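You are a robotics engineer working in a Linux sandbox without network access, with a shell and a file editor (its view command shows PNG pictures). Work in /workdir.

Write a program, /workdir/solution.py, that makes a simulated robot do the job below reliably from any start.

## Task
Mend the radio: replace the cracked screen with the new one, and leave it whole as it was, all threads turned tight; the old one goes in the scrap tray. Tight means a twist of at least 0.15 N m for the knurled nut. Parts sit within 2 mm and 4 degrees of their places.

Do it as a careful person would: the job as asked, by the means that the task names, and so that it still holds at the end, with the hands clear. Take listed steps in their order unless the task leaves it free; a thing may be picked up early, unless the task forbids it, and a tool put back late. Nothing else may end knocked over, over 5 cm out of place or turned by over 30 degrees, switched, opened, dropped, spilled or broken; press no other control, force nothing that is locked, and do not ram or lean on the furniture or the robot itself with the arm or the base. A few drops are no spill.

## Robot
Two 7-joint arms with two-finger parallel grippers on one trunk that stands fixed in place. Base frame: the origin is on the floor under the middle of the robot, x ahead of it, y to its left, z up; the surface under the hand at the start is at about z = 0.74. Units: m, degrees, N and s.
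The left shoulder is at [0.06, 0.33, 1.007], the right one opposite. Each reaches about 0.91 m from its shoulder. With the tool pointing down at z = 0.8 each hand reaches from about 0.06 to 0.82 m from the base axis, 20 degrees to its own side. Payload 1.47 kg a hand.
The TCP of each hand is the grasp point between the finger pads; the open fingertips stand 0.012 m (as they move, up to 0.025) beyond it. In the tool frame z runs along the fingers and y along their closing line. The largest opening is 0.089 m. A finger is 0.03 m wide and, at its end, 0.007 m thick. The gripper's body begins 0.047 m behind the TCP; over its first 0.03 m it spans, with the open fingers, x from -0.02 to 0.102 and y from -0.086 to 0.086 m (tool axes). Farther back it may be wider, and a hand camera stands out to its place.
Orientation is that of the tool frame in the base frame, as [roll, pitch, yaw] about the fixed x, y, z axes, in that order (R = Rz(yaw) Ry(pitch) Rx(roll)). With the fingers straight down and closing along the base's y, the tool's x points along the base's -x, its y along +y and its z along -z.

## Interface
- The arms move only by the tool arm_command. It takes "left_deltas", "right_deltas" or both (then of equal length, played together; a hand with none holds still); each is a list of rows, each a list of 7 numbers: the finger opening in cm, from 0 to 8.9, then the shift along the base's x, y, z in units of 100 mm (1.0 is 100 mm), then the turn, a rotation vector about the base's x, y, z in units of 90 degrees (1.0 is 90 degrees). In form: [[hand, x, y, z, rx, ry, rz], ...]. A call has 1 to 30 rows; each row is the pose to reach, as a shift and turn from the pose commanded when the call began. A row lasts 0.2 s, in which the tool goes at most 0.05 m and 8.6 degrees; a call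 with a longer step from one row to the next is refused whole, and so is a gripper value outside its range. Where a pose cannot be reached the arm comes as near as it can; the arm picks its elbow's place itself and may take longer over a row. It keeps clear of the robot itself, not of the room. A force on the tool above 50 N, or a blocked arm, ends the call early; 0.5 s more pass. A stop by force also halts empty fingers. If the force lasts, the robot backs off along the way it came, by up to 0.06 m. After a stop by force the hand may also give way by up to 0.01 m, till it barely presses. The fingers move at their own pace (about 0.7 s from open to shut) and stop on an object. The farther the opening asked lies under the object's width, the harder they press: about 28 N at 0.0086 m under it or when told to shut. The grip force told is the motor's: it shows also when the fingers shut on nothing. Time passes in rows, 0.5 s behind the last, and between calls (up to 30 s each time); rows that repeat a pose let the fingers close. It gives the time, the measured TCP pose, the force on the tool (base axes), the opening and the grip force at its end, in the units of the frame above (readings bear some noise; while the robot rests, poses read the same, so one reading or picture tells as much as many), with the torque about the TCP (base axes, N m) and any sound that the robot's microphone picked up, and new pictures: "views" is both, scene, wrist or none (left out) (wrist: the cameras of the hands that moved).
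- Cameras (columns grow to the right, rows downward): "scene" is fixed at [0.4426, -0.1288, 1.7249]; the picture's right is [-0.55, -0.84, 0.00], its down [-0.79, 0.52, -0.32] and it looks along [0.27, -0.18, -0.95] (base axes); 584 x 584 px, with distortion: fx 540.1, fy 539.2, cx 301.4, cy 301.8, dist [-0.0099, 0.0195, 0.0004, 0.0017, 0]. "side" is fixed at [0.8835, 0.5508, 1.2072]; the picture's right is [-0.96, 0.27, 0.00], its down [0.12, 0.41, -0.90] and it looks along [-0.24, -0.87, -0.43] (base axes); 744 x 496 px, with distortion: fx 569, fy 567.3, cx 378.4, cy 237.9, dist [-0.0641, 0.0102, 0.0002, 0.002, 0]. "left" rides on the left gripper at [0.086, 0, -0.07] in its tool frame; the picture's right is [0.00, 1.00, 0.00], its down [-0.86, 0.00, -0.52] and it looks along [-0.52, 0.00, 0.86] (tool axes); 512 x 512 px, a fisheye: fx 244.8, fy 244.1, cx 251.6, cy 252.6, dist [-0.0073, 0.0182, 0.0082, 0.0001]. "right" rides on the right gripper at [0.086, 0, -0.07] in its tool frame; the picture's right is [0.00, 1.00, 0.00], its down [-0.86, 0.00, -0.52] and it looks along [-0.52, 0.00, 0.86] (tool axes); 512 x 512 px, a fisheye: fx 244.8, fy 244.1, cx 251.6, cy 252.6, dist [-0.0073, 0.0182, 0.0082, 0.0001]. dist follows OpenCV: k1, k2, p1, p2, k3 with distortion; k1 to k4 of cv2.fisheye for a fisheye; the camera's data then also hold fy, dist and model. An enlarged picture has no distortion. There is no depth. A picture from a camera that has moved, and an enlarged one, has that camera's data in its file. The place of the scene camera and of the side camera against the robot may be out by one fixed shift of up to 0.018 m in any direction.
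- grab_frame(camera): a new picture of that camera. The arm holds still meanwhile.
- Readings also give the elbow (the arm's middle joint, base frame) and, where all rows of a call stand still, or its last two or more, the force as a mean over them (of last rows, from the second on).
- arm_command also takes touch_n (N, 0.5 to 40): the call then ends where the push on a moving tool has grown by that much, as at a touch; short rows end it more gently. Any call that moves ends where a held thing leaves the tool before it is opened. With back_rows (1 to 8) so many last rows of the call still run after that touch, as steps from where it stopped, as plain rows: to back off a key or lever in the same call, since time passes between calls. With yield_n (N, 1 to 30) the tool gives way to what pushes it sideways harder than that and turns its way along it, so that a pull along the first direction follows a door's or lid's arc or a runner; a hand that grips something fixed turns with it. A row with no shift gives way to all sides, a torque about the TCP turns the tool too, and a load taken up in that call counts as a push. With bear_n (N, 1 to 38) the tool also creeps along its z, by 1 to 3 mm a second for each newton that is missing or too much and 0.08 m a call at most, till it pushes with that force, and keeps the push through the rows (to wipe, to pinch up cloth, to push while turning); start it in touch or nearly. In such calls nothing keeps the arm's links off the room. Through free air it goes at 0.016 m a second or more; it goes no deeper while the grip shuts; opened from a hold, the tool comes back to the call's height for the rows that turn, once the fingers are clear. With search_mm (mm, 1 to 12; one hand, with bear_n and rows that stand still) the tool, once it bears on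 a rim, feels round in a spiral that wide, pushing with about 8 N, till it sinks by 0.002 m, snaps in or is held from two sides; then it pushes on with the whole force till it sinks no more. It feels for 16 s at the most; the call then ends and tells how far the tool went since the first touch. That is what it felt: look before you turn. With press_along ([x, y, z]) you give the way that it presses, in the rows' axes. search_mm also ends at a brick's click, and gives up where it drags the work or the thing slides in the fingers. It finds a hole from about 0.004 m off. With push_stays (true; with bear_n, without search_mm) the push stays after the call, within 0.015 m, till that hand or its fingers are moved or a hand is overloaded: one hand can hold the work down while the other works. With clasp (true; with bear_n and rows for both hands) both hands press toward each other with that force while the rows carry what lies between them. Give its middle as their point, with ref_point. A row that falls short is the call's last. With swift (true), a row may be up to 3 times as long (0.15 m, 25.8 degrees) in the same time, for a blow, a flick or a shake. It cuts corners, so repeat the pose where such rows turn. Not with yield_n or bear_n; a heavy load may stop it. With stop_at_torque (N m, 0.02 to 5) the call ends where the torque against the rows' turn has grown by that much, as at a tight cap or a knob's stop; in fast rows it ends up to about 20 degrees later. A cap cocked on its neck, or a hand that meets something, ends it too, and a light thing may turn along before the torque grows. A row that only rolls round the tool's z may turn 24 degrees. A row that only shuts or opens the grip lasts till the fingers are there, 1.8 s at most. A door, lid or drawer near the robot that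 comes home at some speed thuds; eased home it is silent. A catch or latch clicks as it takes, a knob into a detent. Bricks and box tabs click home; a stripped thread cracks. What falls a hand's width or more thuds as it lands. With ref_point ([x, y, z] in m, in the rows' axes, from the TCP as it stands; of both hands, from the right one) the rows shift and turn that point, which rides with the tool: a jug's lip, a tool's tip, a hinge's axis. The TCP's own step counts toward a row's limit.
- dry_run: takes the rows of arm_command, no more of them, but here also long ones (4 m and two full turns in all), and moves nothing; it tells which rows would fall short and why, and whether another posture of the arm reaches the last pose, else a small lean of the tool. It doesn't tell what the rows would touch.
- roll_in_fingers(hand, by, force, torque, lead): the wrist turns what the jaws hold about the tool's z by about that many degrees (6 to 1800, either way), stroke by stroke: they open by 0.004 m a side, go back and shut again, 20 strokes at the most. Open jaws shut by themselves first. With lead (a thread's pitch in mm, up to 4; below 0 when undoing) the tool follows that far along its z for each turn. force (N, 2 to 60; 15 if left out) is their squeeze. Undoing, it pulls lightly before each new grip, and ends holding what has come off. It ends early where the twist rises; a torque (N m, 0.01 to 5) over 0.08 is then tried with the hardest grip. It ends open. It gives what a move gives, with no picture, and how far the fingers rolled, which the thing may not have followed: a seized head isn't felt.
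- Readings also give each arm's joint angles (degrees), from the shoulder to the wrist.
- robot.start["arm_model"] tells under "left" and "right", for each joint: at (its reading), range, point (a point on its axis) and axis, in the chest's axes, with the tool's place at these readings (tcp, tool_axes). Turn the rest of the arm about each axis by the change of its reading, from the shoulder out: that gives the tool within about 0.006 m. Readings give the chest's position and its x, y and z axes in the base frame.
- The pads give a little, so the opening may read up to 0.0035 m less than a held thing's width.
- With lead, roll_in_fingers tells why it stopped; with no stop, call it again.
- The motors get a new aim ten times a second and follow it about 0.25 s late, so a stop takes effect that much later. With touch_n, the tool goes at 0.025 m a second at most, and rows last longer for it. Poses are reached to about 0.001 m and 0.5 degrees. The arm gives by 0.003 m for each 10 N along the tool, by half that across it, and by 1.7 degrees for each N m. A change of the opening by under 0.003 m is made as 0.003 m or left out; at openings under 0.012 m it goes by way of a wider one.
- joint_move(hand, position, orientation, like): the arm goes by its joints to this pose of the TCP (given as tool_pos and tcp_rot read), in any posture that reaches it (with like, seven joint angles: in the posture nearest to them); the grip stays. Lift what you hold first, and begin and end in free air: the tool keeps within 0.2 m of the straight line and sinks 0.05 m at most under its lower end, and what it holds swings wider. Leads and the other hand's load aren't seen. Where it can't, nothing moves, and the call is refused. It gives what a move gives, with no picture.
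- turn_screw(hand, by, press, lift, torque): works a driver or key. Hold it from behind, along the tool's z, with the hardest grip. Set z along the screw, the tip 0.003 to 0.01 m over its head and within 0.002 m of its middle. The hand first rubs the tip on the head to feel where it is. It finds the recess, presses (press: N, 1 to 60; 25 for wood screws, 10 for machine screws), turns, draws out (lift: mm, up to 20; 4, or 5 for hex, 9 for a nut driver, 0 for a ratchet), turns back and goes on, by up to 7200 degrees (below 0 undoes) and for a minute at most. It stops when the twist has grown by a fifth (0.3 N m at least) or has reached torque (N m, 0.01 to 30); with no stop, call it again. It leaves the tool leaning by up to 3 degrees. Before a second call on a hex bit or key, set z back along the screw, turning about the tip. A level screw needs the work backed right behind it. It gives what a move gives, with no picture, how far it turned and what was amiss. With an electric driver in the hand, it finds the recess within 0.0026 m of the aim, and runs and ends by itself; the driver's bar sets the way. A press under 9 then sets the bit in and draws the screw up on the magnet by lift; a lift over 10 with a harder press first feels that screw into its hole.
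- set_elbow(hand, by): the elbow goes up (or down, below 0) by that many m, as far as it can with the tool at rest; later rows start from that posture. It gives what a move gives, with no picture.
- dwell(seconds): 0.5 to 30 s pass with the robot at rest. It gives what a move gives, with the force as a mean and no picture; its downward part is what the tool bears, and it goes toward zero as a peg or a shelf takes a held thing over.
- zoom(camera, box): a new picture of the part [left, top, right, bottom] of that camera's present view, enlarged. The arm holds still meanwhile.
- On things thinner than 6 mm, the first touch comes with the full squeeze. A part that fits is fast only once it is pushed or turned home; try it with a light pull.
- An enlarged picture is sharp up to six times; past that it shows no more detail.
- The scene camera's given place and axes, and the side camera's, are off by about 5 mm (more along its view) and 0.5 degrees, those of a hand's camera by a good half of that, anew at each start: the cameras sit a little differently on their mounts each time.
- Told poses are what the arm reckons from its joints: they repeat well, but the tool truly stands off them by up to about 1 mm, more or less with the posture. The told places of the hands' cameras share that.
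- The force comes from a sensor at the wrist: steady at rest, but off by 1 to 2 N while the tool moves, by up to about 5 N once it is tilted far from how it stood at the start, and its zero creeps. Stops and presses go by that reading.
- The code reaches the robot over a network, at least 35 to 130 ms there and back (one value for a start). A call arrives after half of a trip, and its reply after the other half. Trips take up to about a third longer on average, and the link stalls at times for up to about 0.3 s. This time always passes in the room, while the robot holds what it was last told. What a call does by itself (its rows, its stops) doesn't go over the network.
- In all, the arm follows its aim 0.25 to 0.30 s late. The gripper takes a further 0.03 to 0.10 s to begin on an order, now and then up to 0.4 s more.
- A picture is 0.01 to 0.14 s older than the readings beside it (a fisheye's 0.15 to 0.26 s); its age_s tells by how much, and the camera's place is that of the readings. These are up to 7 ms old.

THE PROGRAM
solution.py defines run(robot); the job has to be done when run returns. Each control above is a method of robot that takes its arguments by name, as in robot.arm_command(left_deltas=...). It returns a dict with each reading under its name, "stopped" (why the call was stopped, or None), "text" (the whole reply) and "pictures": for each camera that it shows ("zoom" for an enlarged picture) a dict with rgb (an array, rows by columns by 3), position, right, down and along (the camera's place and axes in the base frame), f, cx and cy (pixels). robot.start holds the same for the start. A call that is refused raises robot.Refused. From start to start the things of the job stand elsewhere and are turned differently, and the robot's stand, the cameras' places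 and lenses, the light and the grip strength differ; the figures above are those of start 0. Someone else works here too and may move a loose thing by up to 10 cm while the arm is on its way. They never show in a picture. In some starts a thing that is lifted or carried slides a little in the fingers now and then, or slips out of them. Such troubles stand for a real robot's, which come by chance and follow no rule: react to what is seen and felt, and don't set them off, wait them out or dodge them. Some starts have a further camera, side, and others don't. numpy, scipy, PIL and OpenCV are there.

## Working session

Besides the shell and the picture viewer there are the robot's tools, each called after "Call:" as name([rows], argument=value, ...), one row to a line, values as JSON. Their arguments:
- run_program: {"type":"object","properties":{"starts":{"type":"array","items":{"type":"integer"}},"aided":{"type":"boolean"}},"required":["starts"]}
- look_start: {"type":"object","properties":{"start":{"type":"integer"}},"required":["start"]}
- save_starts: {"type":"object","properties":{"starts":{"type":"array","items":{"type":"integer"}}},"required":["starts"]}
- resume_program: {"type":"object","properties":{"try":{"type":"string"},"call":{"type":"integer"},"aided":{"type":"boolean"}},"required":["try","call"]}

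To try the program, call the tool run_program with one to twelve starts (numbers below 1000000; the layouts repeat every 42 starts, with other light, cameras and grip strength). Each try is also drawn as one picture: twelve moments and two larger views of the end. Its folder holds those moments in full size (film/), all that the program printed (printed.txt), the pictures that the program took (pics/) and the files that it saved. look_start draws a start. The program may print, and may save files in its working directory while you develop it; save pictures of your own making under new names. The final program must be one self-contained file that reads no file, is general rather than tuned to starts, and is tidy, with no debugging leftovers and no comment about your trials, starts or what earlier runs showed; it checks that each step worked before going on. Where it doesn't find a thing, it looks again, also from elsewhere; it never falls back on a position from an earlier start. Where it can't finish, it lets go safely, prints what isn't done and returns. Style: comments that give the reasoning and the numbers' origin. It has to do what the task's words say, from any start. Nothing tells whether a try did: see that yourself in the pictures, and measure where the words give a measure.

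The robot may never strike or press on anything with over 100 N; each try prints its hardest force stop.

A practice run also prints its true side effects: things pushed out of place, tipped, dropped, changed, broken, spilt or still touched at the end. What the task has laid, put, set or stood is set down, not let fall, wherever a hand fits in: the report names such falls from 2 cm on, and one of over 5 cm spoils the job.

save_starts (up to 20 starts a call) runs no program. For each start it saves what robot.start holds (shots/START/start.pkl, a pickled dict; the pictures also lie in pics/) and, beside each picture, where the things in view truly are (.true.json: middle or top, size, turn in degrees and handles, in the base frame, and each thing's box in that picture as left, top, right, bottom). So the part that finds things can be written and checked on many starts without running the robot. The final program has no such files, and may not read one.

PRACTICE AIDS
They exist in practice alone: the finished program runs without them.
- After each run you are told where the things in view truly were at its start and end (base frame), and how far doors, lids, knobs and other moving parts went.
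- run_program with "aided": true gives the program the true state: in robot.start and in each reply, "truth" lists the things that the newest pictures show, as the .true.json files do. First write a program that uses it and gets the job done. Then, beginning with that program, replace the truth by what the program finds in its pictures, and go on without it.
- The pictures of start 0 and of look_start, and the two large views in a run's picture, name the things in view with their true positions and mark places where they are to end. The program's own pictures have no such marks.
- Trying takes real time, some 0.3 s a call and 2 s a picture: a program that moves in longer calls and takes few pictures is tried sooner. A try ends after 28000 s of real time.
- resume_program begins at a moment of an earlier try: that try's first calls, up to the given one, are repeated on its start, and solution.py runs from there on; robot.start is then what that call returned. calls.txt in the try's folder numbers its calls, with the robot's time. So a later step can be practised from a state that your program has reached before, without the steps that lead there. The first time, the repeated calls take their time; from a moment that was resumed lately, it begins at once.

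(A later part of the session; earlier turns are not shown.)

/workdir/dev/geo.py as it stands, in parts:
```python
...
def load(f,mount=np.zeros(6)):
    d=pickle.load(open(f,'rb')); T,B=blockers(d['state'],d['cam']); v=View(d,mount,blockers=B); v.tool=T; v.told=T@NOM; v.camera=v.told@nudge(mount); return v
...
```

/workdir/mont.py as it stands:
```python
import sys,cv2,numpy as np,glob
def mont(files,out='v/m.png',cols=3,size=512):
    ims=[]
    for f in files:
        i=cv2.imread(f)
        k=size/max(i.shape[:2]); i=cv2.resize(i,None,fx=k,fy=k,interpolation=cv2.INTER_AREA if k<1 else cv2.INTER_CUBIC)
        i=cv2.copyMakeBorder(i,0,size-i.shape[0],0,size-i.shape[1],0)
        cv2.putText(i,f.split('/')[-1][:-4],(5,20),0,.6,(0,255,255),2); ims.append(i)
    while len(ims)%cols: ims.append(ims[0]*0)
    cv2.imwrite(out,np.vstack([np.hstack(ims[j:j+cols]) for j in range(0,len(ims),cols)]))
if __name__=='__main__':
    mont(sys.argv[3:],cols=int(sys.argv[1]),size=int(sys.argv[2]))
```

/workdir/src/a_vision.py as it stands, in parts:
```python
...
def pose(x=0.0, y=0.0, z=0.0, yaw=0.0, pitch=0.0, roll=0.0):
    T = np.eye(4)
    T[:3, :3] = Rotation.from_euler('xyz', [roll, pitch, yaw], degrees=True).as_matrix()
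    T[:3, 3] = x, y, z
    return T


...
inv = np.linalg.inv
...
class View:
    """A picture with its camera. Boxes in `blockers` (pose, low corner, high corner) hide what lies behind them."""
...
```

```bash
cd /workdir && ls runs/016_start0 runs/015_start0 | head -40; for r in 006 007 008 009 013 014 015; do echo == $r; cut -c1-330 runs/${r}_start0/printed.txt | head -48; done | cut -c1-260 | head -230
```

```text
runs/015_start0:
calls.txt
film
film.png
pics
printed.txt
solution.py
t.pkl
t.png
t0.pkl
t0.png

runs/016_start0:
calls.txt
film
film.png
pics
printed.txt
solution.py
t.pkl
t.png
t0.pkl
t0.png
== 006
[ 0.6151 -0.3272  0.74  ] -63.0
{'stopped': None, 'text': 'right hand would fall short: row 1 (row 1: joint 7 at its end (1 is at the shoulder); short by 0.213 m and 0.0 degrees; no clear posture reaches the last pose from here)', 'right hand would fall short': 'row 1 (row 1: joint 7 at its 
above t=2.8 [0.5969, -0.3369, 0.89] [180.0, 0.0, -153.0] F [0.2, -0.1, 0.0] M [0.01, 0.02, 0.0] w 0.0888 0.1 stop: None
clock: 2.8
left_tool_pos: [0.4628, 0.0128, 1.0199]
left_tcp_rot: [180.0, 0.0, -180.0]
left_ft_force: [0.2, -0.1, -0.1]
left_moment: [0.03, 0.04, 0.0]
left_grip_width: 0.0888
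left_gripper_force: 0.2
left_joint angles: [24.8, 6.9, 14.3, 100.2, -1.8, 73.1, -140.5]
left_elbow: [0.132, 0.2821, 1.2921]
right_tool_pos: [0.5969, -0.3369, 0.89]
right_tcp_rot: [180.0, 0.0, -153.0]
right_ft_force: [0.2, -0.1, 0.0]
right_moment: [0.01, 0.02, 0.0]
right_grip_width: 0.0888
right_gripper_force: 0.1
right_joint angles: [-50.1, 28.5, 56.8, 107.0, -27.5, 59.6, 171.0]
right_elbow: [0.199, -0.4278, 1.251]
right joints allow a turn about the tool's z of: [10.0, -360.0]
chest position: [0.0, 0.0001, 1.007]
chest axes: [[1.0, 0.0, 0.0], [0.0, 1.0, 0.0], [0.0, 0.0, 1.0]]
{'position': array([ 0.5209, -0.3764,  0.9605]), 'right': array([-0.4526,  0.8917,  0.0008]), 'down': array([0.7622, 0.3864, 0.5193]), 'along': array([ 0.4628,  0.2356, -0.8546]), 'f': 379.2, 'cx': 244.9, 'cy': 314.3, 'age_s': 0.218}
{'position': array([ 0.5209, -0.3764,  0.9605]), 'right': array([-0.4526,  0.8917,  0.0007]), 'down': array([0.7622, 0.3865, 0.5193]), 'along': array([ 0.4627,  0.2356, -0.8546]), 'f': 828.0, 'cx': -165.7, 'cy': 695.4, 'age_s': 0.214}
turned t=7.0 [0.5979, -0.3358, 0.8901] [-179.7, -0.1, -63.2] F [0.3, 0.2, 0.3] M [-0.03, 0.03, 0.0] w 0.0888 0.1 stop: None
[-59.2, 39.7, 71.4, 105.6, -41.5, 65.9, 90.0]
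turned t=10.2 [0.5972, -0.3352, 0.8897] [179.6, 0.0, 27.4] F [-0.2, 0.1, -0.1] M [0.0, -0.03, 0.0] w 0.0888 0.0 stop: None
[-63.0, 54.0, 83.4, 104.1, -56.1, 76.6, 7.5]
turned t=13.4 [0.5967, -0.3366, 0.8908] [-180.0, 0.0, 116.8] F [-0.3, 0.3, -0.2] M [-0.03, -0.04, 0.0] w 0.0888 0.0 stop: None
[-63.6, 64.4, 90.7, 103.0, -64.8, 85.1, -78.4]
over nut t=17.9 [0.5409, -0.2926, 0.8308] [-179.8, -0.1, 27.0] F [-0.2, 0.3, 0.0] M [-0.05, -0.02, 0.01] w 0.0396 0.0 stop: None
over nut t=19.4 [0.5419, -0.2921, 0.8064] [179.6, 0.1, 27.0] F [0.1, 0.4, 0.2] M [-0.05, 0.01, 0.0] w 0.0396 0.1 stop: None
touch t=20.8 [0.5421, -0.2925, 0.8063] [179.6, 0.1, 26.9] F [-0.1, 0.2, 0.1] M [-0.03, 0.02, 0.0] w 0.0396 0.1 stop: stopped in row 3 (right hand): the force on the tool changed by as much as was asked; the commanded pose now lies on the row's line, as far alo
clock: 20.8
left_tool_pos: [0.4628, 0.0128, 1.0199]
left_tcp_rot: [180.0, 0.0, -180.0]
left_ft_force: [-0.2, 0.2, -0.6]
left_moment: [-0.03, -0.03, 0.0]
left_grip_width: 0.0888
left_gripper_force: 0.2
left_joint angles: [24.8, 6.9, 14.3, 100.2, -1.8, 73.1, -140.5]
left_elbow: [0.132, 0.2821, 1.2921]
right_tool_pos: [0.5421, -0.2925, 0.8063]
right_tcp_rot: [179.6, 0.1, 26.9]
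right_ft_force: [-0.1, 0.2, 0.1]
right_moment: [-0.03, 0.02, 0.0]
right_grip_width: 0.0396
== 007
target [ 0.5414 -0.2928  0.83  ] 27.0
corr t=5.0 [0.4913, -0.3865, 0.9672] [179.9, 0.1, 120.3] F [0.0, 0.1, 0.0] M [-0.02, 0.0, 0.0] w 0.0396 0.1 stop: None
corr t=5.8 [0.4913, -0.3865, 0.9672] [179.9, 0.1, 120.3] F [0.1, 0.2, -0.1] M [-0.03, 0.01, 0.0] w 0.0396 0.1 stop: None
corr t=6.7 [0.4913, -0.3865, 0.9672] [179.9, 0.1, 120.3] F [0.2, 0.1, -0.1] M [-0.02, 0.02, 0.0] w 0.0396 0.1 stop: None
corr t=7.5 [0.4913, -0.3865, 0.9672] [179.9, 0.1, 120.3] F [0.2, 0.1, -0.1] M [-0.02, 0.02, 0.0] w 0.0396 0.2 stop: None
corr t=8.4 [0.4913, -0.3865, 0.9672] [179.9, 0.1, 120.3] F [0.1, 0.1, -0.1] M [-0.03, 0.02, 0.0] w 0.0396 0.0 stop: None
target [ 0.5414 -0.2928  0.81  ] 27.0
corr t=9.3 [0.4913, -0.3865, 0.9672] [179.9, 0.1, 120.3] F [0.1, 0.1, 0.0] M [-0.02, 0.02, 0.0] w 0.0396 0.0 stop: None
corr t=10.2 [0.4913, -0.3865, 0.9672] [179.9, 0.1, 120.3] F [0.1, 0.1, -0.1] M [-0.03, 0.01, 0.0] w 0.0396 0.1 stop: None
corr t=11.0 [0.4913, -0.3865, 0.9672] [179.9, 0.1, 120.3] F [0.1, 0.1, -0.1] M [-0.02, 0.02, 0.0] w 0.0396 0.1 stop: None
corr t=11.9 [0.4913, -0.3865, 0.9672] [179.9, 0.1, 120.3] F [0.0, 0.1, -0.1] M [-0.03, 0.0, 0.0] w 0.0396 0.1 stop: None
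grip t=12.9 [0.4907, -0.3875, 0.9674] [179.9, 0.1, 120.3] F [0.1, 0.2, -0.2] M [-0.04, 0.01, 0.0] w 0.0196 0.0 stop: None
roll t=15.5 [0.4907, -0.3874, 0.9674] [179.9, 0.1, 120.3] F [0.0, 0.3, -0.1] M [-0.04, -0.01, 0.0] w 0.0 22.6 stop: the jaws are shut, and hold nothing
: [[1.0, 0.0, 0.0], [0.0, 1.0, 0.0], [0.0, 0.0, 1.0]]
fingers rolled: 0.0
strokes: 0
stopped: the jaws are shut, and hold nothing ['left_mean force', 'right_mean force', 'fingers rolled', 'strokes']
[('radio body', [0.633, -0.318, 0.773], -63.0), ('knurled nut', [0.541, -0.293, 0.789], -63.0), ('knurled nut', [0.6, -0.407, 0.789], -63.0)]
== 008
target [ 0.5414 -0.2928  0.83  ] 27.0
corr t=6.9 [0.5414, -0.2922, 0.8301] [179.9, -0.3, 27.3] F [0.2, 0.2, 0.4] M [-0.03, 0.03, 0.0] w 0.0396 0.0 stop: None
corr t=7.8 [0.5403, -0.2933, 0.8298] [179.9, -0.3, 26.7] F [0.1, 0.3, 0.2] M [-0.04, 0.02, 0.0] w 0.0396 0.1 stop: None
corr t=8.7 [0.542, -0.2928, 0.8299] [-179.9, 0.4, 26.7] F [0.2, 0.0, 0.0] M [0.0, 0.03, -0.01] w 0.0396 0.0 stop: None
corr t=9.5 [0.5419, -0.2927, 0.8297] [179.9, -0.3, 27.5] F [0.2, 0.1, -0.1] M [0.0, 0.02, 0.01] w 0.0396 0.0 stop: None
corr t=10.4 [0.5403, -0.2933, 0.8297] [-179.9, 0.4, 26.9] F [-0.1, 0.1, -0.3] M [0.0, -0.01, 0.0] w 0.0396 0.1 stop: None
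target [ 0.5414 -0.2928  0.81  ] 27.0
corr t=11.5 [0.5422, -0.2922, 0.8109] [179.9, -0.3, 26.9] F [0.1, 0.1, 0.0] M [0.0, 0.01, 0.01] w 0.0396 0.0 stop: None
corr t=12.4 [0.5414, -0.2932, 0.8093] [-179.9, 0.4, 26.9] F [0.1, 0.3, -0.2] M [-0.05, 0.01, 0.0] w 0.0396 0.1 stop: None
corr t=13.2 [0.5416, -0.293, 0.8111] [179.8, -0.4, 27.0] F [-0.1, 0.2, 0.1] M [-0.04, -0.01, 0.01] w 0.0396 0.0 stop: None
corr t=14.1 [0.5403, -0.2925, 0.8091] [-179.9, 0.4, 26.9] F [0.0, 0.0, -0.2] M [0.01, 0.0, 0.01] w 0.0396 0.1 stop: None
grip t=15.2 [0.5409, -0.293, 0.8092] [180.0, 0.5, 26.9] F [-1.4, -2.0, 0.5] M [-0.05, 0.02, -0.01] w 0.0248 13.2 stop: None
roll t=52.7 [0.5407, -0.2942, 0.8102] [-179.5, 0.2, 26.8] F [-0.1, 0.4, 0.0] M [-0.07, -0.03, 0.0] w 0.0377 0.1 stop: None
: [[1.0, 0.0, 0.0], [0.0, 1.0, 0.0], [0.0, 0.0, 1.0]]
fingers rolled: -360.0
strokes: 4 ['left_mean force', 'right_mean force', 'fingers rolled', 'strokes']
[('radio body', [0.632, -0.318, 0.773], -62.0), ('knurled nut', [0.541, -0.294, 0.79], -63.0), ('knurled nut', [0.6, -0.407, 0.789], -62.0)]
roll t=89.7 [0.5406, -0.2939, 0.8111] [-179.1, 0.5, 26.8] F [0.1, 0.3, 0.0] M [-0.04, 0.02, 0.01] w 0.0377 0.1 stop: None
: [[1.0, 0.0, 0.0], [0.0, 1.0, 0.0], [0.0, 0.0, 1.0]]
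fingers rolled: -360.0
strokes: 4 ['left_mean force', 'right_mean force', 'fingers rolled', 'strokes']
[('radio body', [0.631, -0.318, 0.773], -62.0), ('knurled nut', [0.54, -0.294, 0.791], -63.0), ('knurled nut', [0.6, -0.407, 0.789], -62.0)]
roll t=127.5 [0.5397, -0.2943, 0.8119] [-178.8, 0.5, 27.0] F [0.3, 0.3, 0.0] M [-0.05, 0.04, 0.0] w 0.0377 0.0 stop: None
: [[1.0, 0.0, 0.0], [0.0, 1.0, 0.0], [0.0, 0.0, 1.0]]
fingers rolled: -360.0
strokes: 4 ['left_mean force', 'right_mean force', 'fingers rolled', 'strokes']
[('radio body', [0.631, -0.318, 0.773], -62.0), ('knurled nut', [0.539, -0.294, 0.792], -63.0), ('knurled nut', [0.599, -0.407, 0.789], -62.0)]
roll t=165.3 [0.5392, -0.2948, 0.8131] [-178.1, 0.4, 27.3] F [0.3, 0.1, 0.0] M [-0.02, 0.04, 0.01] w 0.0381 0.0 stop: None
: [[1.0, 0.0, 0.0], [0.0, 1.0, 0.0], [0.0, 0.0, 1.0]]
fingers rolled: -360.0
strokes: 4 ['left_mean force', 'right_mean force', 'fingers rolled', 'strokes']
[('radio body', [0.631, -0.318, 0.773], -62.0), ('knurled nut', [0.539, -0.294, 0.793], -63.0), ('knurled nut', [0.599, -0.407, 0.789], -62.0)]
roll t=203.3 [0.5387, -0.2947, 0.8141] [-177.6, 0.1, 27.3] F [0.3, 0.2, -0.1] M [-0.04, 0.05, 0.01] w 0.0381 0.0 stop: None
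: [[1.0, 0.0, 0.0], [0.0, 1.0, 0.0], [0.0, 0.0, 1.0]]
fingers rolled: -360.0
strokes: 4 ['left_mean force', 'right_mean force', 'fingers rolled', 'strokes']
[('radio body', [0.63, -0.317, 0.773], -62.0), ('knurled nut', [0.538, -0.294, 0.794], -63.0), ('knurled nut', [0.599, -0.407, 0.789], -62.0)]
roll t=241.2 [0.5388, -0.2934, 0.8152] [-177.0, 0.1, 27.3] F [0.6, 0.3, -0.1] M [-0.04, 0.09, 0.0] w 0.0381 0.1 stop: None
: [[1.0, 0.0, 0.0], [0.0, 1.0, 0.0], [0.0, 0.0, 1.0]]
fingers rolled: -360.0
strokes: 4 ['left_mean force', 'right_mean force', 'fingers rolled', 'strokes']
[('radio body', [0.629, -0.317, 0.773], -62.0), ('knurled nut', [0.538, -0.293, 0.795], -62.0), ('knurled nut', [0.598, -0.406, 0.789], -62.0)]
roll t=250.3 [0.5385, -0.2941, 0.8212] [177.1, -0.7, -162.8] F [0.4, 0.2, -0.1] M [-0.04, 0.05, 0.01] w 0.0252 27.7 stop: it has come off its thread and is still held
: [[1.0, 0.0, 0.0], [0.0, 1.0, 0.0], [0.0, 0.0, 1.0]]
fingers rolled: -170.0
strokes: 2
stopped: it has come off its thread and is still held ['fingers rolled', 'strokes']
[('radio body', [0.629, -0.317, 0.773], -62.0), ('knurled nut', [0.538, -0.293, 0.801], 108.0), ('knurled nut', [0.598, -0.406, 0.789], -62.0)]
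== 009
 (0, 0, 0) (0, 0, 0) -> [-0.1  0.  -0.1] [ 0.   0.  -0.2] [-50.7, 14.3, 57.8, 120.2, -15.1, 53.3, -11.3]
 (0, 0, 0) (0, 0, 0) -> [0.  0.  0.1] [ 0.  -0.1 -0. ] [-50.7, 14.3, 57.8, 120.2, -15.1, 53.3, -11.3]
 (0.2, 0, 0) (0, 0, 0) -> [ 0.   0.  -0.1] [0. 0. 0.] [-50.7, 14.3, 57.8, 120.2, -15.1, 53.3, -11.3]
 (0.2, 0, 0) (0, 0, 0) -> [0. 0. 0.] [0. 0. 0.] [-50.7, 14.3, 57.8, 120.2, -15.1, 53.3, -11.3]
 (0.2, 0, 0) (0, 0, 0) -> [0.  0.  0.1] [0. 0. 0.] [-50.7, 14.3, 57.8, 120.2, -15.1, 53.3, -11.3]
 (0.2, 0, 0) (0, 0, 0) -> [ 0.   0.  -0.1] [0. 0. 0.] [-50.7, 14.3, 57.8, 120.2, -15.1, 53.3, -11.3]
 (0.2, 0, 0) (0, 0, 0) -> [0. 0. 0.] [-0.   0.1  0. ] [-50.7, 14.3, 57.8, 120.2, -15.1, 53.3, -11.3]
 (0.2, 0, 0) (0, 0, 0) -> [1.5 0.4 0.3] [ 0.  -0.1 -0. ] [-50.4, 14.7, 57.6, 119.9, -15.5, 53.4, -11.0]
 (-0.2, 0, 0) (0, 0, 0) -> [ 0.   0.  -0.1] [-0.   0.1  0. ] [-50.4, 14.7, 57.6, 119.9, -15.4, 53.4, -11.0]
 (-0.2, 0, 0) (0, 0, 0) -> [-1.5 -0.7 -0.1] [ 0.  -0.1 -0. ] [-50.7, 14.3, 57.7, 120.2, -15.1, 53.3, -11.3]
 (-0.2, 0, 0) (0, 0, 0) -> [0.  0.1 0. ] [-0.   0.1  0. ] [-50.6, 14.3, 57.7, 120.2, -15.1, 53.3, -11.3]
 (-0.2, 0, 0) (0, 0, 0) -> [0. 0. 0.] [0. 0. 0.] [-50.6, 14.3, 57.7, 120.2, -15.1, 53.3, -11.3]
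 (-0.2, 0, 0) (0, 0, 0) -> [0. 0. 0.] [0. 0. 0.] [-50.6, 14.3, 57.7, 120.2, -15.1, 53.3, -11.3]
 (-0.2, 0, 0) (0, 0, 0) -> [0. 0. 0.] [0. 0. 0.] [-50.6, 14.3, 57.7, 120.2, -15.1, 53.3, -11.3]
 (-0.2, 0, 0) (0, 0, 0) -> [0. 0. 0.] [0. 0. 0.] [-50.6, 14.3, 57.7, 120.2, -15.1, 53.3, -11.3]
 (-0.2, 0, 0) (0, 0, 0) -> [0. 0. 0.] [0. 0. 0.] [-50.6, 14.3, 57.7, 120.2, -15.1, 53.3, -11.3]
 (0, 0.3, 0) (0, 0, 0) -> [-1.   0.7  0.1] [ 0.  -0.1 -0. ] [-50.7, 14.1, 57.8, 120.4, -14.9, 53.2, -11.3]
 (0, 0.3, 0) (0, 0, 0) -> [ 0.1  0.1 -0.1] [0. 0. 0.] [-50.7, 14.1, 57.8, 120.4, -14.9, 53.2, -11.3]
 (0, 0.3, 0) (0, 0, 0) -> [0. 0. 0.] [-0.   0.1  0. ] [-50.7, 14.1, 57.8, 120.4, -14.9, 53.2, -11.3]
 (0, 0.3, 0) (0, 0, 0) -> [0.8 0.9 0. ] [0. 0. 0.] [-50.5, 14.3, 57.8, 120.3, -15.1, 53.3, -11.1]
 (0, -0.3, 0) (0, 0, 0) -> [0.  0.  0.1] [ 0.  -0.1 -0. ] [-50.5, 14.3, 57.8, 120.3, -15.1, 53.2, -11.2]
 (0, -0.3, 0) (0, 0, 0) -> [-0.8 -1.1 -0.1] [0. 0. 0.] [-50.7, 14.1, 57.8, 120.4, -14.9, 53.2, -11.4]
 (0, -0.3, 0) (0, 0, 0) -> [0.  0.1 0. ] [0. 0. 0.] [-50.7, 14.1, 57.8, 120.4, -14.9, 53.2, -11.4]
 (0, -0.3, 0) (0, 0, 0) -> [0. 0. 0.] [-0.   0.1  0. ] [-50.7, 14.1, 57.8, 120.4, -14.9, 53.2, -11.4]
 (0, -0.3, 0) (0, 0, 0) -> [0. 0. 0.] [0. 0. 0.] [-50.7, 14.1, 57.8, 120.4, -14.9, 53.2, -11.4]
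 (2, 0, 0) (0, 0, 0) -> [ 1.7 -1.2 -0.1] [0. 0. 0.] [-50.5, 14.5, 57.5, 120.0, -15.3, 53.4, -11.3]
 (2, 0, 0) (0, 0, 0) -> [ 2.9 -0.3  0.2] [ 0.  -0.1 -0. ] [-50.0, 15.1, 57.2, 119.4, -15.8, 53.6, -10.9]
 (2, 0, 0) (0, 0, 0) -> [ 1.3  0.2 -0.1] [0. 0. 0.] [-49.7, 15.5, 57.0, 119.0, -16.1, 53.7, -10.7]
 (-2, 0, 0) (0, 0, 0) -> [-1.7  0.1 -0.1] [-0.   0.1  0. ] [-50.0, 15.1, 57.2, 119.5, -15.8, 53.6, -11.0]
 (-2, 0, 0) (0, 0, 0) -> [-2.4  0.4  0. ] [0. 0. 0.] [-50.4, 14.5, 57.5, 120.0, -15.2, 53.3, -11.3]
 (-2, 0, 0) (0, 0, 0) -> [-1.6 -0.3  0.2] [ 0.  -0.1 -0. ] [-50.6, 14.1, 57.6, 120.4, -14.9, 53.2, -11.5]
 (0, 0, -5) (0, 0, 0) -> [ 0.6  0.2 -5.3] [-0.   0.1  0. ] [-50.1, 14.8, 57.1, 120.6, -15.7, 52.5, -11.0]
 (0, 0, -5) (0, 0, 0) -> [-0.9  0.2 -5.4] [0. 0. 0.] [-49.7, 15.3, 56.7, 121.1, -16.3, 51.8, -10.4]
 (0, 0, -5) (0, 0, 0) -> [ 0.1  0.1 -5.5] [0. 0. 0.] [-49.2, 16.0, 56.1, 121.3, -17.1, 51.2, -9.9]
 (0, 0, -5) (0, 0, 0) -> [ 0.3  0.5 -3.9] [ 0.  -0.1 -0. ] [-48.8, 16.5, 55.7, 121.6, -17.7, 50.5, -9.5]
 (0, 0, 5) (0, 0, 0) -> [ 0.4 -0.9  4.8] [0. 0. 0.] [-49.1, 15.9, 56.0, 121.2, -17.0, 51.2, -10.0]
 (0, 0, 5) (0, 0, 0) -> [-0.5  0.4  5. ] [-0.1 -0.   0. ] [-49.5, 15.2, 56.5, 121.1, -16.2, 51.7, -10.6]
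 (0, 0, -5) (0, 0, 0) -> [-0.3  0.1 -4.8] [ 0.   0.1 -0. ] [-49.1, 15.8, 56.0, 121.3, -16.8, 51.2, -10.1]
 (0, 0, -5) (0, 0, 0) -> [ 0.4  0.  -5.4] [0. 0. 0.] [-48.5, 16.5, 55.4, 121.6, -17.6, 50.5, -9.5]
 (0, 0, -5) (0, 0, 0) -> [ 0.  -0.3 -5.5] [0. 0. 0.] [-48.0, 17.2, 54.8, 121.8, -18.4, 49.9, -9.0]
 (0, 0, -5) (0, 0, 0) -> [ 0.2 -0.2 -4.4] [0. 0. 0.] [-47.6, 17.7, 54.4, 122.0, -19.1, 49.3, -8.6]
 (0.3, 0, -3) (0, 0, 0) -> [-0.2  0.2 -3. ] [0. 0. 0.] [-47.3, 18.1, 54.0, 122.2, -19.5, 48.9, -8.3]
 (0.3, 0, -3) (0, 0, 0) -> [ 0.1  0.1 -3. ] [0. 0. 0.] [-48.4, 19.2, 55.3, 122.2, -21.0, 48.8, -7.2]
 (0.3, 0, -3) (0, 0, 0) -> [ 0.3  0.1 -3.2] [0. 0. 0.] [-48.0, 19.6, 54.8, 122.3, -21.5, 48.4, -6.9]
 (0, -0.3, -3) (0, 0, 0) -> [ 0.3 -0.2 -3.3] [0. 0. 0.] [-47.7, 20.0, 54.4, 122.4, -22.0, 48.1, -6.5]
 (0, -0.3, -3) (0, 0, 0) -> [-0.1 -0.1 -2.1] [0. 0. 0.] [-47.4, 20.3, 54.2, 122.5, -22.3, 47.8, -6.3]
 (0, -0.3, -3) (0, 0, 0) -> [ 0.4 -1.3 -3.3] [0. 0. 0.] [-47.2, 20.8, 53.7, 122.5, -22.9, 47.4, -6.1]
 (0, 0, -3) (0, 0.3, 0) -> [-0.6  0.8 -3.5] [0. 0. 0.] [-46.8, 21.1, 53.3, 122.8, -23.3, 47.0, -5.8]
== 013
grip t=200.5 [0.4599, -0.149, 0.768] [180.0, 0.1, 27.1] F [0.5, 0.1, 0.1] M [-0.03, 0.07, 0.01] w 0.0241 28.3 j7 24.0 | 
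wound t=205.8 [0.5991, -0.4062, 0.8398] [-179.8, 0.1, 163.8] F [0.4, 0.1, -0.1] M [-0.02, 0.06, 0.01] w 0.0241 28.1 j7 -137.8 | 
   truth [('radio body', [0.632, -0.317, 0.773], -63.0, 0), ('knurled nut', [0.46, -0.219, 0.747], 28.0, 0), ('knurled nut', [0.6, -0.406, 0.803], 161.0, 0)]
touch t=208.8 [0.599, -0.4063, 0.8147] [-179.8, 0.1, 163.6] F [-0.2, 0.1, 0.1] M [-0.06, 0.04, 0.0] w 0.0241 28.0 j7 -136.7 | stopped in row 7 (right hand): the force on the tool changed by as much as was asked; the commanded pose now lies on the row's line, a
press t=210.0 [0.599, -0.4063, 0.8147] [-179.8, 0.1, 163.6] F [-0.5, 0.0, 2.5] M [-0.02, 0.01, -0.01] w 0.0241 28.1 j7 -136.7 | 
   truth [('radio body', [0.632, -0.317, 0.773], -63.0, 0), ('knurled nut', [0.46, -0.219, 0.747], 28.0, 0), ('knurled nut', [0.599, -0.406, 0.795], 161.0, 0)]
turned t=216.4 [0.5995, -0.4065, 0.8138] [-180.0, 0.2, -136.3] F [0.3, 0.3, 0.1] M [0.01, 0.02, -0.02] w 0.0241 28.0 j7 136.9 | 
pull t=217.9 [0.5992, -0.4063, 0.8147] [180.0, 0.0, -136.2] F [0.6, 1.2, -5.2] M [-0.1, 0.08, 0.04] w 0.0241 27.4 j7 136.9 | 
turned t=229.6 [0.5988, -0.4064, 0.8117] [-179.9, 0.1, -136.2] F [0.6, 0.8, 0.3] M [-0.11, 0.03, -0.03] w 0.0248 28.0 j7 136.5 | 
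pull t=231.1 [0.5992, -0.4058, 0.8141] [-179.9, 0.2, -136.2] F [1.0, 2.4, -5.4] M [-0.05, 0.03, 0.0] w 0.0248 27.7 j7 136.4 | 
turned t=243.4 [0.599, -0.4069, 0.8108] [-179.9, 0.2, -136.3] F [-1.3, -1.7, 0.1] M [-0.1, 0.03, 0.0] w 0.0248 27.7 j7 136.3 | 
turned t=253.3 [0.5996, -0.4064, 0.8107] [-179.8, 0.3, -136.2] F [0.7, 0.2, 0.1] M [-0.06, 0.04, -0.02] w 0.0237 27.8 j7 136.5 | 
turned t=264.1 [0.5992, -0.4063, 0.8094] [-179.9, -0.1, -136.4] F [0.5, 0.8, 0.0] M [-0.08, 0.0, -0.02] w 0.0248 27.8 j7 136.9 | 
turned t=274.8 [0.5995, -0.4063, 0.8088] [-180.0, 0.2, -136.4] F [0.6, -0.2, 0.1] M [-0.04, 0.07, -0.02] w 0.0248 28.2 j7 136.5 | 
turned t=285.9 [0.5991, -0.4064, 0.8076] [-179.9, 0.2, -49.9] F [-0.4, 0.1, 0.0] M [-0.1, 0.09, 0.0] w 0.0237 28.1 j7 57.5 | stopped in row 20 (right hand): the torque grew by the amount asked; the commanded pose is now the measured one
   +2 t=287.3 [0.5991, -0.4064, 0.8076] [-179.9, 0.2, -51.9] F [0.2, 0.0, 0.2] M [-0.05, 0.11, 0.02] w 0.0237 28.0 j7 59.2 | 
   +2 t=288.8 [0.5991, -0.4064, 0.8076] [-179.9, 0.2, -54.0] F [0.6, -0.1, 0.2] M [-0.03, 0.09, -0.01] w 0.0237 28.0 j7 61.1 | 
   +2 t=290.2 [0.5991, -0.4064, 0.8076] [-179.9, 0.2, -55.8] F [1.1, 0.1, -0.1] M [-0.01, 0.13, 0.0] w 0.0237 27.9 j7 62.7 | 
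   +2 t=291.7 [0.5991, -0.4064, 0.8076] [-179.9, 0.2, -57.9] F [0.7, 0.5, 0.2] M [-0.06, 0.09, 0.02] w 0.0237 28.0 j7 64.6 | 
   +2 t=293.2 [0.5992, -0.4063, 0.8076] [-179.9, 0.2, -59.9] F [0.7, 0.3, -0.1] M [-0.05, 0.08, 0.01] w 0.0237 27.9 j7 66.4 | 
   +2 t=294.7 [0.5992, -0.4063, 0.8076] [-179.9, 0.2, -62.0] F [0.5, 0.2, -0.1] M [-0.09, 0.09, 0.03] w 0.0237 27.7 j7 68.3 | 
   +2 t=296.1 [0.5992, -0.4063, 0.8076] [-179.9, 0.2, -63.9] F [0.5, 0.4, 0.1] M [-0.05, 0.11, 0.02] w 0.0237 28.1 j7 69.9 | 
   +2 t=297.6 [0.5992, -0.4063, 0.8076] [-179.9, 0.2, -65.8] F [0.7, 0.8, 0.0] M [-0.09, 0.1, 0.03] w 0.0237 27.7 j7 71.7 | 
   truth [('radio body', [0.632, -0.318, 0.773], -63.0, 0), ('knurled nut', [0.46, -0.219, 0.747], 28.0, 0), ('knurled nut', [0.599, -0.406, 0.789], -66.0, 0)]
   truth [('radio body', [0.632, -0.318, 0.773], -63.0, 0), ('knurled nut', [0.46, -0.219, 0.747], 28.0, 0), ('knurled nut', [0.599, -0.406, 0.789], -66.0, 0)]
grip t=306.1 [0.4593, -0.2196, 0.7664] [-179.9, 0.4, 26.9] F [0.6, 0.3, -0.1] M [-0.06, 0.08, 0.0] w 0.0237 28.1 j7 9.9 | 
wound t=310.7 [0.5423, -0.2926, 0.8389] [-180.0, 0.2, 171.6] F [0.4, 0.5, -0.1] M [-0.09, 0.07, 0.0] w 0.0237 28.2 j7 -132.9 | 
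   truth [('radio body', [0.632, -0.318, 0.773], -63.0, 0), ('knurled nut', [0.542, -0.292, 0.806], 172.0, 0), ('knurled nut', [0.599, -0.406, 0.789], -66.0, 0)]
touch t=313.8 [0.5413, -0.2931, 0.8114] [-179.9, 0.2, 171.4] F [0.6, 0.8, 0.1] M [-0.11, 0.09, -0.01] w 0.0237 27.9 j7 -131.2 | stopped in row 8 (right hand): the force on the tool changed by as much as was asked; the commanded pose now lies on the row's line,
press t=315.1 [0.5414, -0.293, 0.8114] [-179.9, 0.1, 171.4] F [-3.9, -0.6, 4.2] M [-0.09, 0.11, -0.02] w 0.0237 28.0 j7 -131.2 | 
   truth [('radio body', [0.632, -0.318, 0.773], -63.0, 0), ('knurled nut', [0.54, -0.293, 0.795], 172.0, 0), ('knurled nut', [0.599, -0.406, 0.789], -66.0, 0)]
turned t=321.5 [0.5414, -0.292, 0.8105] [179.8, 0.2, -128.4] F [-1.9, 1.1, 0.7] M [-0.05, 0.13, 0.02] w 0.0237 28.3 j7 140.1 | 
pull t=322.9 [0.5418, -0.2922, 0.8118] [179.6, 0.2, -128.5] F [-0.6, 1.1, -4.9] M [-0.01, 0.25, -0.02] w 0.0237 27.6 j7 139.9 | 
turned t=335.0 [0.541, -0.2922, 0.8089] [180.0, 0.4, -128.7] F [-2.2, 0.9, -0.2] M [-0.1, 0.06, 0.0] w 0.0241 27.7 j7 139.5 | 
pull t=336.5 [0.5417, -0.2923, 0.8107] [179.8, 0.3, -128.4] F [-1.8, 1.3, -3.7] M [-0.04, 0.15, -0.02] w 0.0241 28.1 j7 139.1 | 
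turned t=348.5 [0.5414, -0.2926, 0.808] [179.9, 0.4, -128.5] F [-1.9, 2.2, -0.3] M [-0.08, 0.03, -0.02] w 0.0248 27.8 j7 138.8 | 
turned t=356.0 [0.542, -0.2936, 0.8075] [-179.8, 0.0, 156.3] F [0.2, 1.0, 0.9] M [-0.06, 0.06, 0.0] w 0.0248 28.3 j7 -119.9 | stopped in row 3 (right hand): the torque grew by the amount asked; the commanded pose is now the measured one
   +2 t=357.5 [0.542, -0.2937, 0.8075] [-179.8, 0.0, 154.7] F [0.5, 0.2, -0.1] M [-0.06, 0.06, -0.01] w 0.0248 27.8 j7 -118.4 | 
   +2 t=358.9 [0.542, -0.2937, 0.8075] [-179.8, 0.0, 152.5] F [0.6, 0.1, -0.2] M [-0.09, 0.09, 0.01] w 0.0248 27.5 j7 -116.5 | 
   +2 t=360.4 [0.5419, -0.2937, 0.8075] [-179.8, 0.0, 150.4] F [0.4, 0.2, -0.2] M [-0.07, 0.07, 0.02] w 0.0248 27.9 j7 -114.7 | 
   +2 t=362.0 [0.5419, -0.2938, 0.8075] [-179.8, 0.0, 148.6] F [0.6, 0.4, -0.2] M [-0.07, 0.09, 0.02] w 0.0248 28.1 j7 -113.1 | 
   +2 t=363.5 [0.5419, -0.2938, 0.8075] [-179.8, 0.0, 146.4] F [0.5, 0.5, -0.1] M [-0.11, 0.09, 0.01] w 0.0248 28.0 j7 -111.2 | 
   +2 t=364.9 [0.5419, -0.2939, 0.8075] [-179.8, 0.0, 144.6] F [0.5, 0.5, -0.1] M [-0.1, 0.09, 0.02] w 0.0248 27.2 j7 -109.6 | 
   +2 t=366.4 [0.5418, -0.2939, 0.8075] [-179.8, 0.0, 142.6] F [0.4, 0.0, -0.1] M [-0.05, 0.07, 0.01] w 0.0248 28.1 j7 -107.9 | 
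   +2 t=367.9 [0.5418, -0.294, 0.8075] [-179.8, 0.0, 140.5] F [0.4, 0.3, -0.1] M [-0.09, 0.11, 0.02] w 0.0248 27.7 j7 -106.0 | 
   truth [('radio body', [0.632, -0.318, 0.773], -63.0, 0), ('knurled nut', [0.541, -0.293, 0.792], -29.0, 0), ('knurled nut', [0.599, -0.407, 0.789], -66.0, 0)]
   truth [('radio body', [0.632, -0.318, 0.773], -63.0, 0), ('knurled nut', [0.541, -0.293, 0.792], -29.0, 0), ('knurled nut', [0.599, -0.407, 0.789], -66.0, 0)]
== 014
grip t=382.6 [0.5988, -0.4073, 0.8095] [179.8, 0.0, 156.0] F [0.1, -0.9, 0.2] M [-0.07, 0.13, 0.0] w 0.0244 28.2 j7 -136.3 | 
   +10 t=383.9 [0.5989, -0.4072, 0.8095] [179.9, -0.1, 145.8] F [-0.3, -1.7, -0.1] M [-0.03, 0.04, -0.03] w 0.0244 28.0 j7 -127.2 | 
   +20 t=385.2 [0.5991, -0.4071, 0.8095] [179.9, -0.2, 136.1] F [-0.8, -2.0, 0.0] M [-0.05, 0.03, 0.0] w 0.0244 28.0 j7 -118.0 | 
   +30 t=387.2 [0.5992, -0.407, 0.8095] [179.9, -0.2, 126.0] F [0.6, 0.9, 0.0] M [-0.13, 0.08, -0.01] w 0.0244 28.2 j7 -109.0 | 
   +40 t=388.5 [0.5988, -0.4068, 0.8096] [179.8, 0.0, 115.9] F [1.0, 1.2, -0.2] M [-0.18, 0.16, 0.01] w 0.0241 28.0 j7 -99.8 | 
   +50 t=389.8 [0.599, -0.4067, 0.8096] [179.8, -0.1, 105.8] F [1.7, 1.1, -0.6] M [-0.1, 0.07, 0.02] w 0.0241 27.5 j7 -90.8 | 
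   +60 t=391.0 [0.599, -0.4065, 0.8099] [179.9, -0.1, 96.0] F [0.3, 0.8, -1.6] M [-0.11, 0.08, 0.02] w 0.0241 28.1 j7 -82.0 | 
   +70 t=392.3 [0.5992, -0.4066, 0.8096] [180.0, -0.3, 85.9] F [1.0, 0.5, -1.3] M [-0.12, 0.1, 0.0] w 0.0241 28.2 j7 -73.2 | 
   +80 t=393.6 [0.5989, -0.4066, 0.8095] [179.8, -0.1, 75.7] F [1.3, 0.2, -0.8] M [-0.05, 0.17, -0.02] w 0.0241 27.6 j7 -63.9 | 
   +90 t=394.8 [0.5987, -0.4065, 0.8096] [179.7, -0.1, 65.9] F [0.5, 0.4, -1.2] M [-0.06, -0.02, -0.02] w 0.0241 28.4 j7 -54.3 | 
   +100 t=396.1 [0.5986, -0.4063, 0.81] [179.7, -0.1, 55.8] F [0.7, 1.0, -1.7] M [-0.11, 0.09, 0.0] w 0.0241 27.5 j7 -45.3 | 
   +110 t=397.4 [0.5988, -0.4066, 0.8096] [179.8, -0.1, 46.1] F [0.6, 0.6, 0.0] M [-0.11, 0.06, -0.01] w 0.0241 27.4 j7 -36.7 | 
   +120 t=398.6 [0.5986, -0.4066, 0.8095] [179.7, -0.1, 35.8] F [0.2, 0.5, 0.0] M [-0.17, 0.0, -0.01] w 0.0241 27.8 j7 -27.4 | 
   +130 t=399.9 [0.5985, -0.4066, 0.8096] [179.8, 0.0, 26.1] F [0.2, 0.5, -0.1] M [-0.17, 0.03, -0.03] w 0.0241 27.3 j7 -18.7 | 
   +140 t=401.2 [0.5994, -0.4067, 0.8095] [179.7, 0.0, 15.7] F [-0.1, -0.8, 0.0] M [-0.08, 0.05, 0.04] w 0.0241 28.4 j7 -9.2 | 
```

```bash
cd /workdir && cat > /tmp/chk.py <<'E'
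import sys,pickle; sys.path[:0]=['/workdir','/workdir/src']
from a_vision import *
np.set_printoptions(precision=3,suppress=True,linewidth=220)
for i in range(0,46,3):
    s=pickle.load(open(f'shots/{i}/start.pkl','rb'))
    out=[]
    for h in('left','right'):
        T=pose(*s[h+'_tool_pos'],*s[h+'_tcp_rot'][::-1]); M=inv(T)@View(s['pictures'][h]).told
        out.append('%s %s j7 %.0f mount %s %s f %.0f'%(np.array(s[h+'_tool_pos']),np.round(s[h+'_tcp_rot'][2]),s[h+'_joint angles'][6],M[:3,3]*1000,np.round(Rotation.from_matrix(M[:3,:3]).as_euler('xyz',degrees=True),1),s['pictures'][h]['f']))
    print(i,s['chest position'],*out)
print(s.keys()); print({k:v for k,v in s['pictures']['right'].items() if k!='rgb'})
for j in s['arm_model']['right']['joints'] if 'joints' in s['arm_model']['right'] else s['arm_model']['right']: print(j)
E
python /tmp/chk.py; grep -h -o "stopped in row[^|]*" runs/*/printed.txt | sed 's/row [0-9]*/row N/' | cut -c1-260 | sort | uniq -c | sort -rn | head; grep -i -h "search" runs/017_start0/printed.txt | cut -c1-600; head -20 runs/019_start0/calls.txt | cut -c1-200
```

```text
0 [0.0, 0.0001, 1.007] [0.463 0.013 1.02 ] -180.0 j7 -140 mount [ 86.4  -0.5 -69.3] [-31.3   0.   90. ] f 245 [ 0.459 -0.447  1.016] 180.0 j7 149 mount [ 85.178  -0.277 -70.249] [-31.2   0.   90. ] f 245
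3 [-0.0, 0.0, 1.007] [0.497 0.025 1.08 ] -180.0 j7 -142 mount [ 86.9  -0.1 -69.2] [-31.2   0.   90.1] f 245 [ 0.498 -0.398  1.079] -180.0 j7 153 mount [ 86.     -0.677 -70.301] [-31.1   0.   90.1] f 245
6 [0.0, -0.0001, 1.0071] [0.439 0.147 1.001] 180.0 j7 -152 mount [ 85.88   0.1  -69.55] [-31.1   0.1  90.1] f 245 [ 0.455 -0.336  1.057] 180.0 j7 158 mount [ 86.078   0.8   -70.15 ] [-31.1   0.1  90. ] f 245
9 [-0.0, 0.0, 1.0069] [0.498 0.025 1.065] 180.0 j7 -142 mount [ 86.899  -0.852 -68.9  ] [-31.2  -0.   90. ] f 245 [ 0.405 -0.285  1.046] -180.0 j7 -135 mount [ 85.199   0.326 -70.401] [-31.3  -0.1  90.1] f 245
12 [0.0002, -0.0, 1.0069] [0.447 0.123 1.029] -180.0 j7 -150 mount [ 85.879  -0.25  -69.45 ] [-31.1  -0.   90. ] f 245 [ 0.42  -0.33   1.062] -180.0 j7 153 mount [ 85.8   0.6 -70.2] [-31.2  -0.1  90. ] f 245
15 [0.0, -0.0001, 1.0069] [0.514 0.024 1.014] 180.0 j7 -142 mount [ 86.539  -0.324 -69.154] [-31.1  -0.1  90. ] f 245 [ 0.441 -0.37   0.988] 180.0 j7 -154 mount [ 85.278   0.351 -70.349] [-31.1  -0.1  90. ] f 245
18 [0.0001, 0.0, 1.007] [0.462 0.028 1.039] 180.0 j7 -142 mount [ 85.6    -0.079 -69.2  ] [-31.2  -0.1  89.9] f 245 [ 0.434 -0.321  1.024] -180.0 j7 -154 mount [ 86.498   1.051 -70.   ] [-31.3  -0.   90. ] f 245
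21 [-0.0002, -0.0, 1.0071] [0.52  0.001 1.041] -180.0 j7 -140 mount [ 85.379   0.27  -69.349] [-31.2  -0.1  89.9] f 245 [ 0.42  -0.343  1.054] 180.0 j7 158 mount [ 86.602   1.249 -70.1  ] [-31.2  -0.   89.8] f 245
24 [-0.0002, 0.0, 1.0069] [0.459 0.066 1.002] 180.0 j7 -147 mount [ 85.901   0.629 -69.501] [-31.3   0.   90.1] f 245 [ 0.404 -0.225  1.048] -180.0 j7 -138 mount [ 87.5   0.6 -70.1] [-31.3  -0.   90. ] f 245
27 [0.0, -0.0, 1.007] [0.436 0.157 1.067] -180.0 j7 -152 mount [ 85.8   0.3 -69.9] [-31.2   0.1  90. ] f 245 [ 0.388 -0.252  1.097] -180.0 j7 -139 mount [ 86.734   0.9   -70.155] [-31.1   0.1  90. ] f 245
30 [-0.0001, -0.0002, 1.0069] [ 0.39  -0.032  1.093] -180.0 j7 -132 mount [ 85.9    -0.521 -69.499] [-31.1   0.1  90. ] f 245 [ 0.354 -0.488  1.096] 180.0 j7 138 mount [ 85.    0.8 -70.2] [-31.1   0.1  90. ] f 245
33 [-0.0001, -0.0, 1.0069] [0.382 0.088 1.06 ] -180.0 j7 -140 mount [ 86.322  -0.529 -69.25 ] [-31.2  -0.   89.9] f 245 [ 0.458 -0.309  0.989] 180.0 j7 -152 mount [ 84.999  -0.448 -70.2  ] [-31.2  -0.   89.9] f 245
36 [-0.0, -0.0, 1.0069] [0.413 0.209 1.06 ] -180.0 j7 -145 mount [ 86.479   0.13  -69.451] [-31.1  -0.   89.9] f 245 [ 0.437 -0.153  1.021] 180.0 j7 -141 mount [ 87.   -0.7 -70.3] [-31.1  -0.1  89.9] f 245
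39 [-0.0001, 0.0001, 1.0071] [0.462 0.031 1.016] -180.0 j7 -143 mount [ 86.2  -0.1 -69.4] [-31.1   0.   89.9] f 245 [ 0.35  -0.303  1.096] 180.0 j7 -148 mount [ 84.7   0.3 -70.2] [-31.1   0.   90. ] f 245
42 [0.0002, 0.0002, 1.007] [ 0.462 -0.035  0.99 ] 180.0 j7 -137 mount [ 85.579   0.4   -69.249] [-31.1  -0.   90.1] f 245 [ 0.462 -0.444  1.004] -180.0 j7 151 mount [ 86.4   1.1 -70.2] [-31.1   0.   90.1] f 245
45 [0.0001, 0.0, 1.0071] [0.388 0.051 1.059] -180.0 j7 -140 mount [ 87.2     0.152 -69.4  ] [-31.2   0.   90. ] f 245 [ 0.504 -0.434  1.023] 180.0 j7 166 mount [ 86.62   -1.696 -70.243] [-31.1   0.   89.9] f 245
dict_keys(['stopped', 'text', 'clock', 'left_tool_pos', 'left_tcp_rot', 'left_ft_force', 'left_moment', 'left_grip_width', 'left_gripper_force', 'left_joint angles', 'left_elbow', 'right_tool_pos', 'right_tcp_rot', 'right_ft_force', 'right_moment', 'right_grip_width', 'right_gripper_force', 'right_joint angles', 'right_elbow', 'chest position', 'chest axes', 'pictures', 'arm_model'])
{'position': array([ 0.418, -0.435,  1.093]), 'right': array([ 0.001,  1.   , -0.003]), 'down': array([0.857, 0.001, 0.515]), 'along': array([ 0.515, -0.003, -0.857]), 'f': 244.8, 'cx': 251.6, 'cy': 252.6, 'fy': 244.1, 'dist': array([-0.007,  0.018,  0.008,  0.   ]), 'model': 'fisheye', 'age_s': 0.198}
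at
range
point
axis
slides
tcp
tool_axes
     59 stopped in row N (right hand): the force on the tool changed by as much as was asked; the commanded pose now lies on the row's line, as far along as the tool got
      2 stopped in row N (right hand): the torque grew by the amount asked; the commanded pose is now the measured one
      1 stopped in row N (right hand): it sank and bears again, or is held from two sides; the commanded pose is now the measured one
   search t=406.8 [0.5727, -0.3462, 0.7927] [-179.8, -0.1, 117.7] F [0.7, 0.4, 0.7] M [-0.12, 0.05, 0.0] w 0.0318 27.8 j7 -93.4 | stopped in row 5 (right hand): it sank and bears again, or is held from two sides; the commanded pose is now the measured one
1 0.1 s grab_frame
2 6.0 s arm_command
3 6.9 s arm_command
4 9.0 s arm_command
5 10.1 s arm_command
6 11.2 s arm_command
7 14.5 s arm_command
8 15.6 s arm_command
9 18.9 s arm_command
10 19.7 s arm_command
11 21.0 s arm_command
12 24.3 s arm_command
13 25.8 s arm_command
14 29.1 s arm_command
15 29.9 s arm_command
16 31.0 s arm_command
17 34.2 s arm_command
18 35.7 s arm_command
19 39.0 s arm_command
20 39.8 s arm_command
```

```bash
cd /workdir && python mont.py 3 420 runs/019_start0/E0.png runs/019_start0/S0.png runs/019_start0/sch.png runs/019_start0/G0.png runs/019_start0/plh.png runs/019_start0/nh.png
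```

```text
(no output)
```

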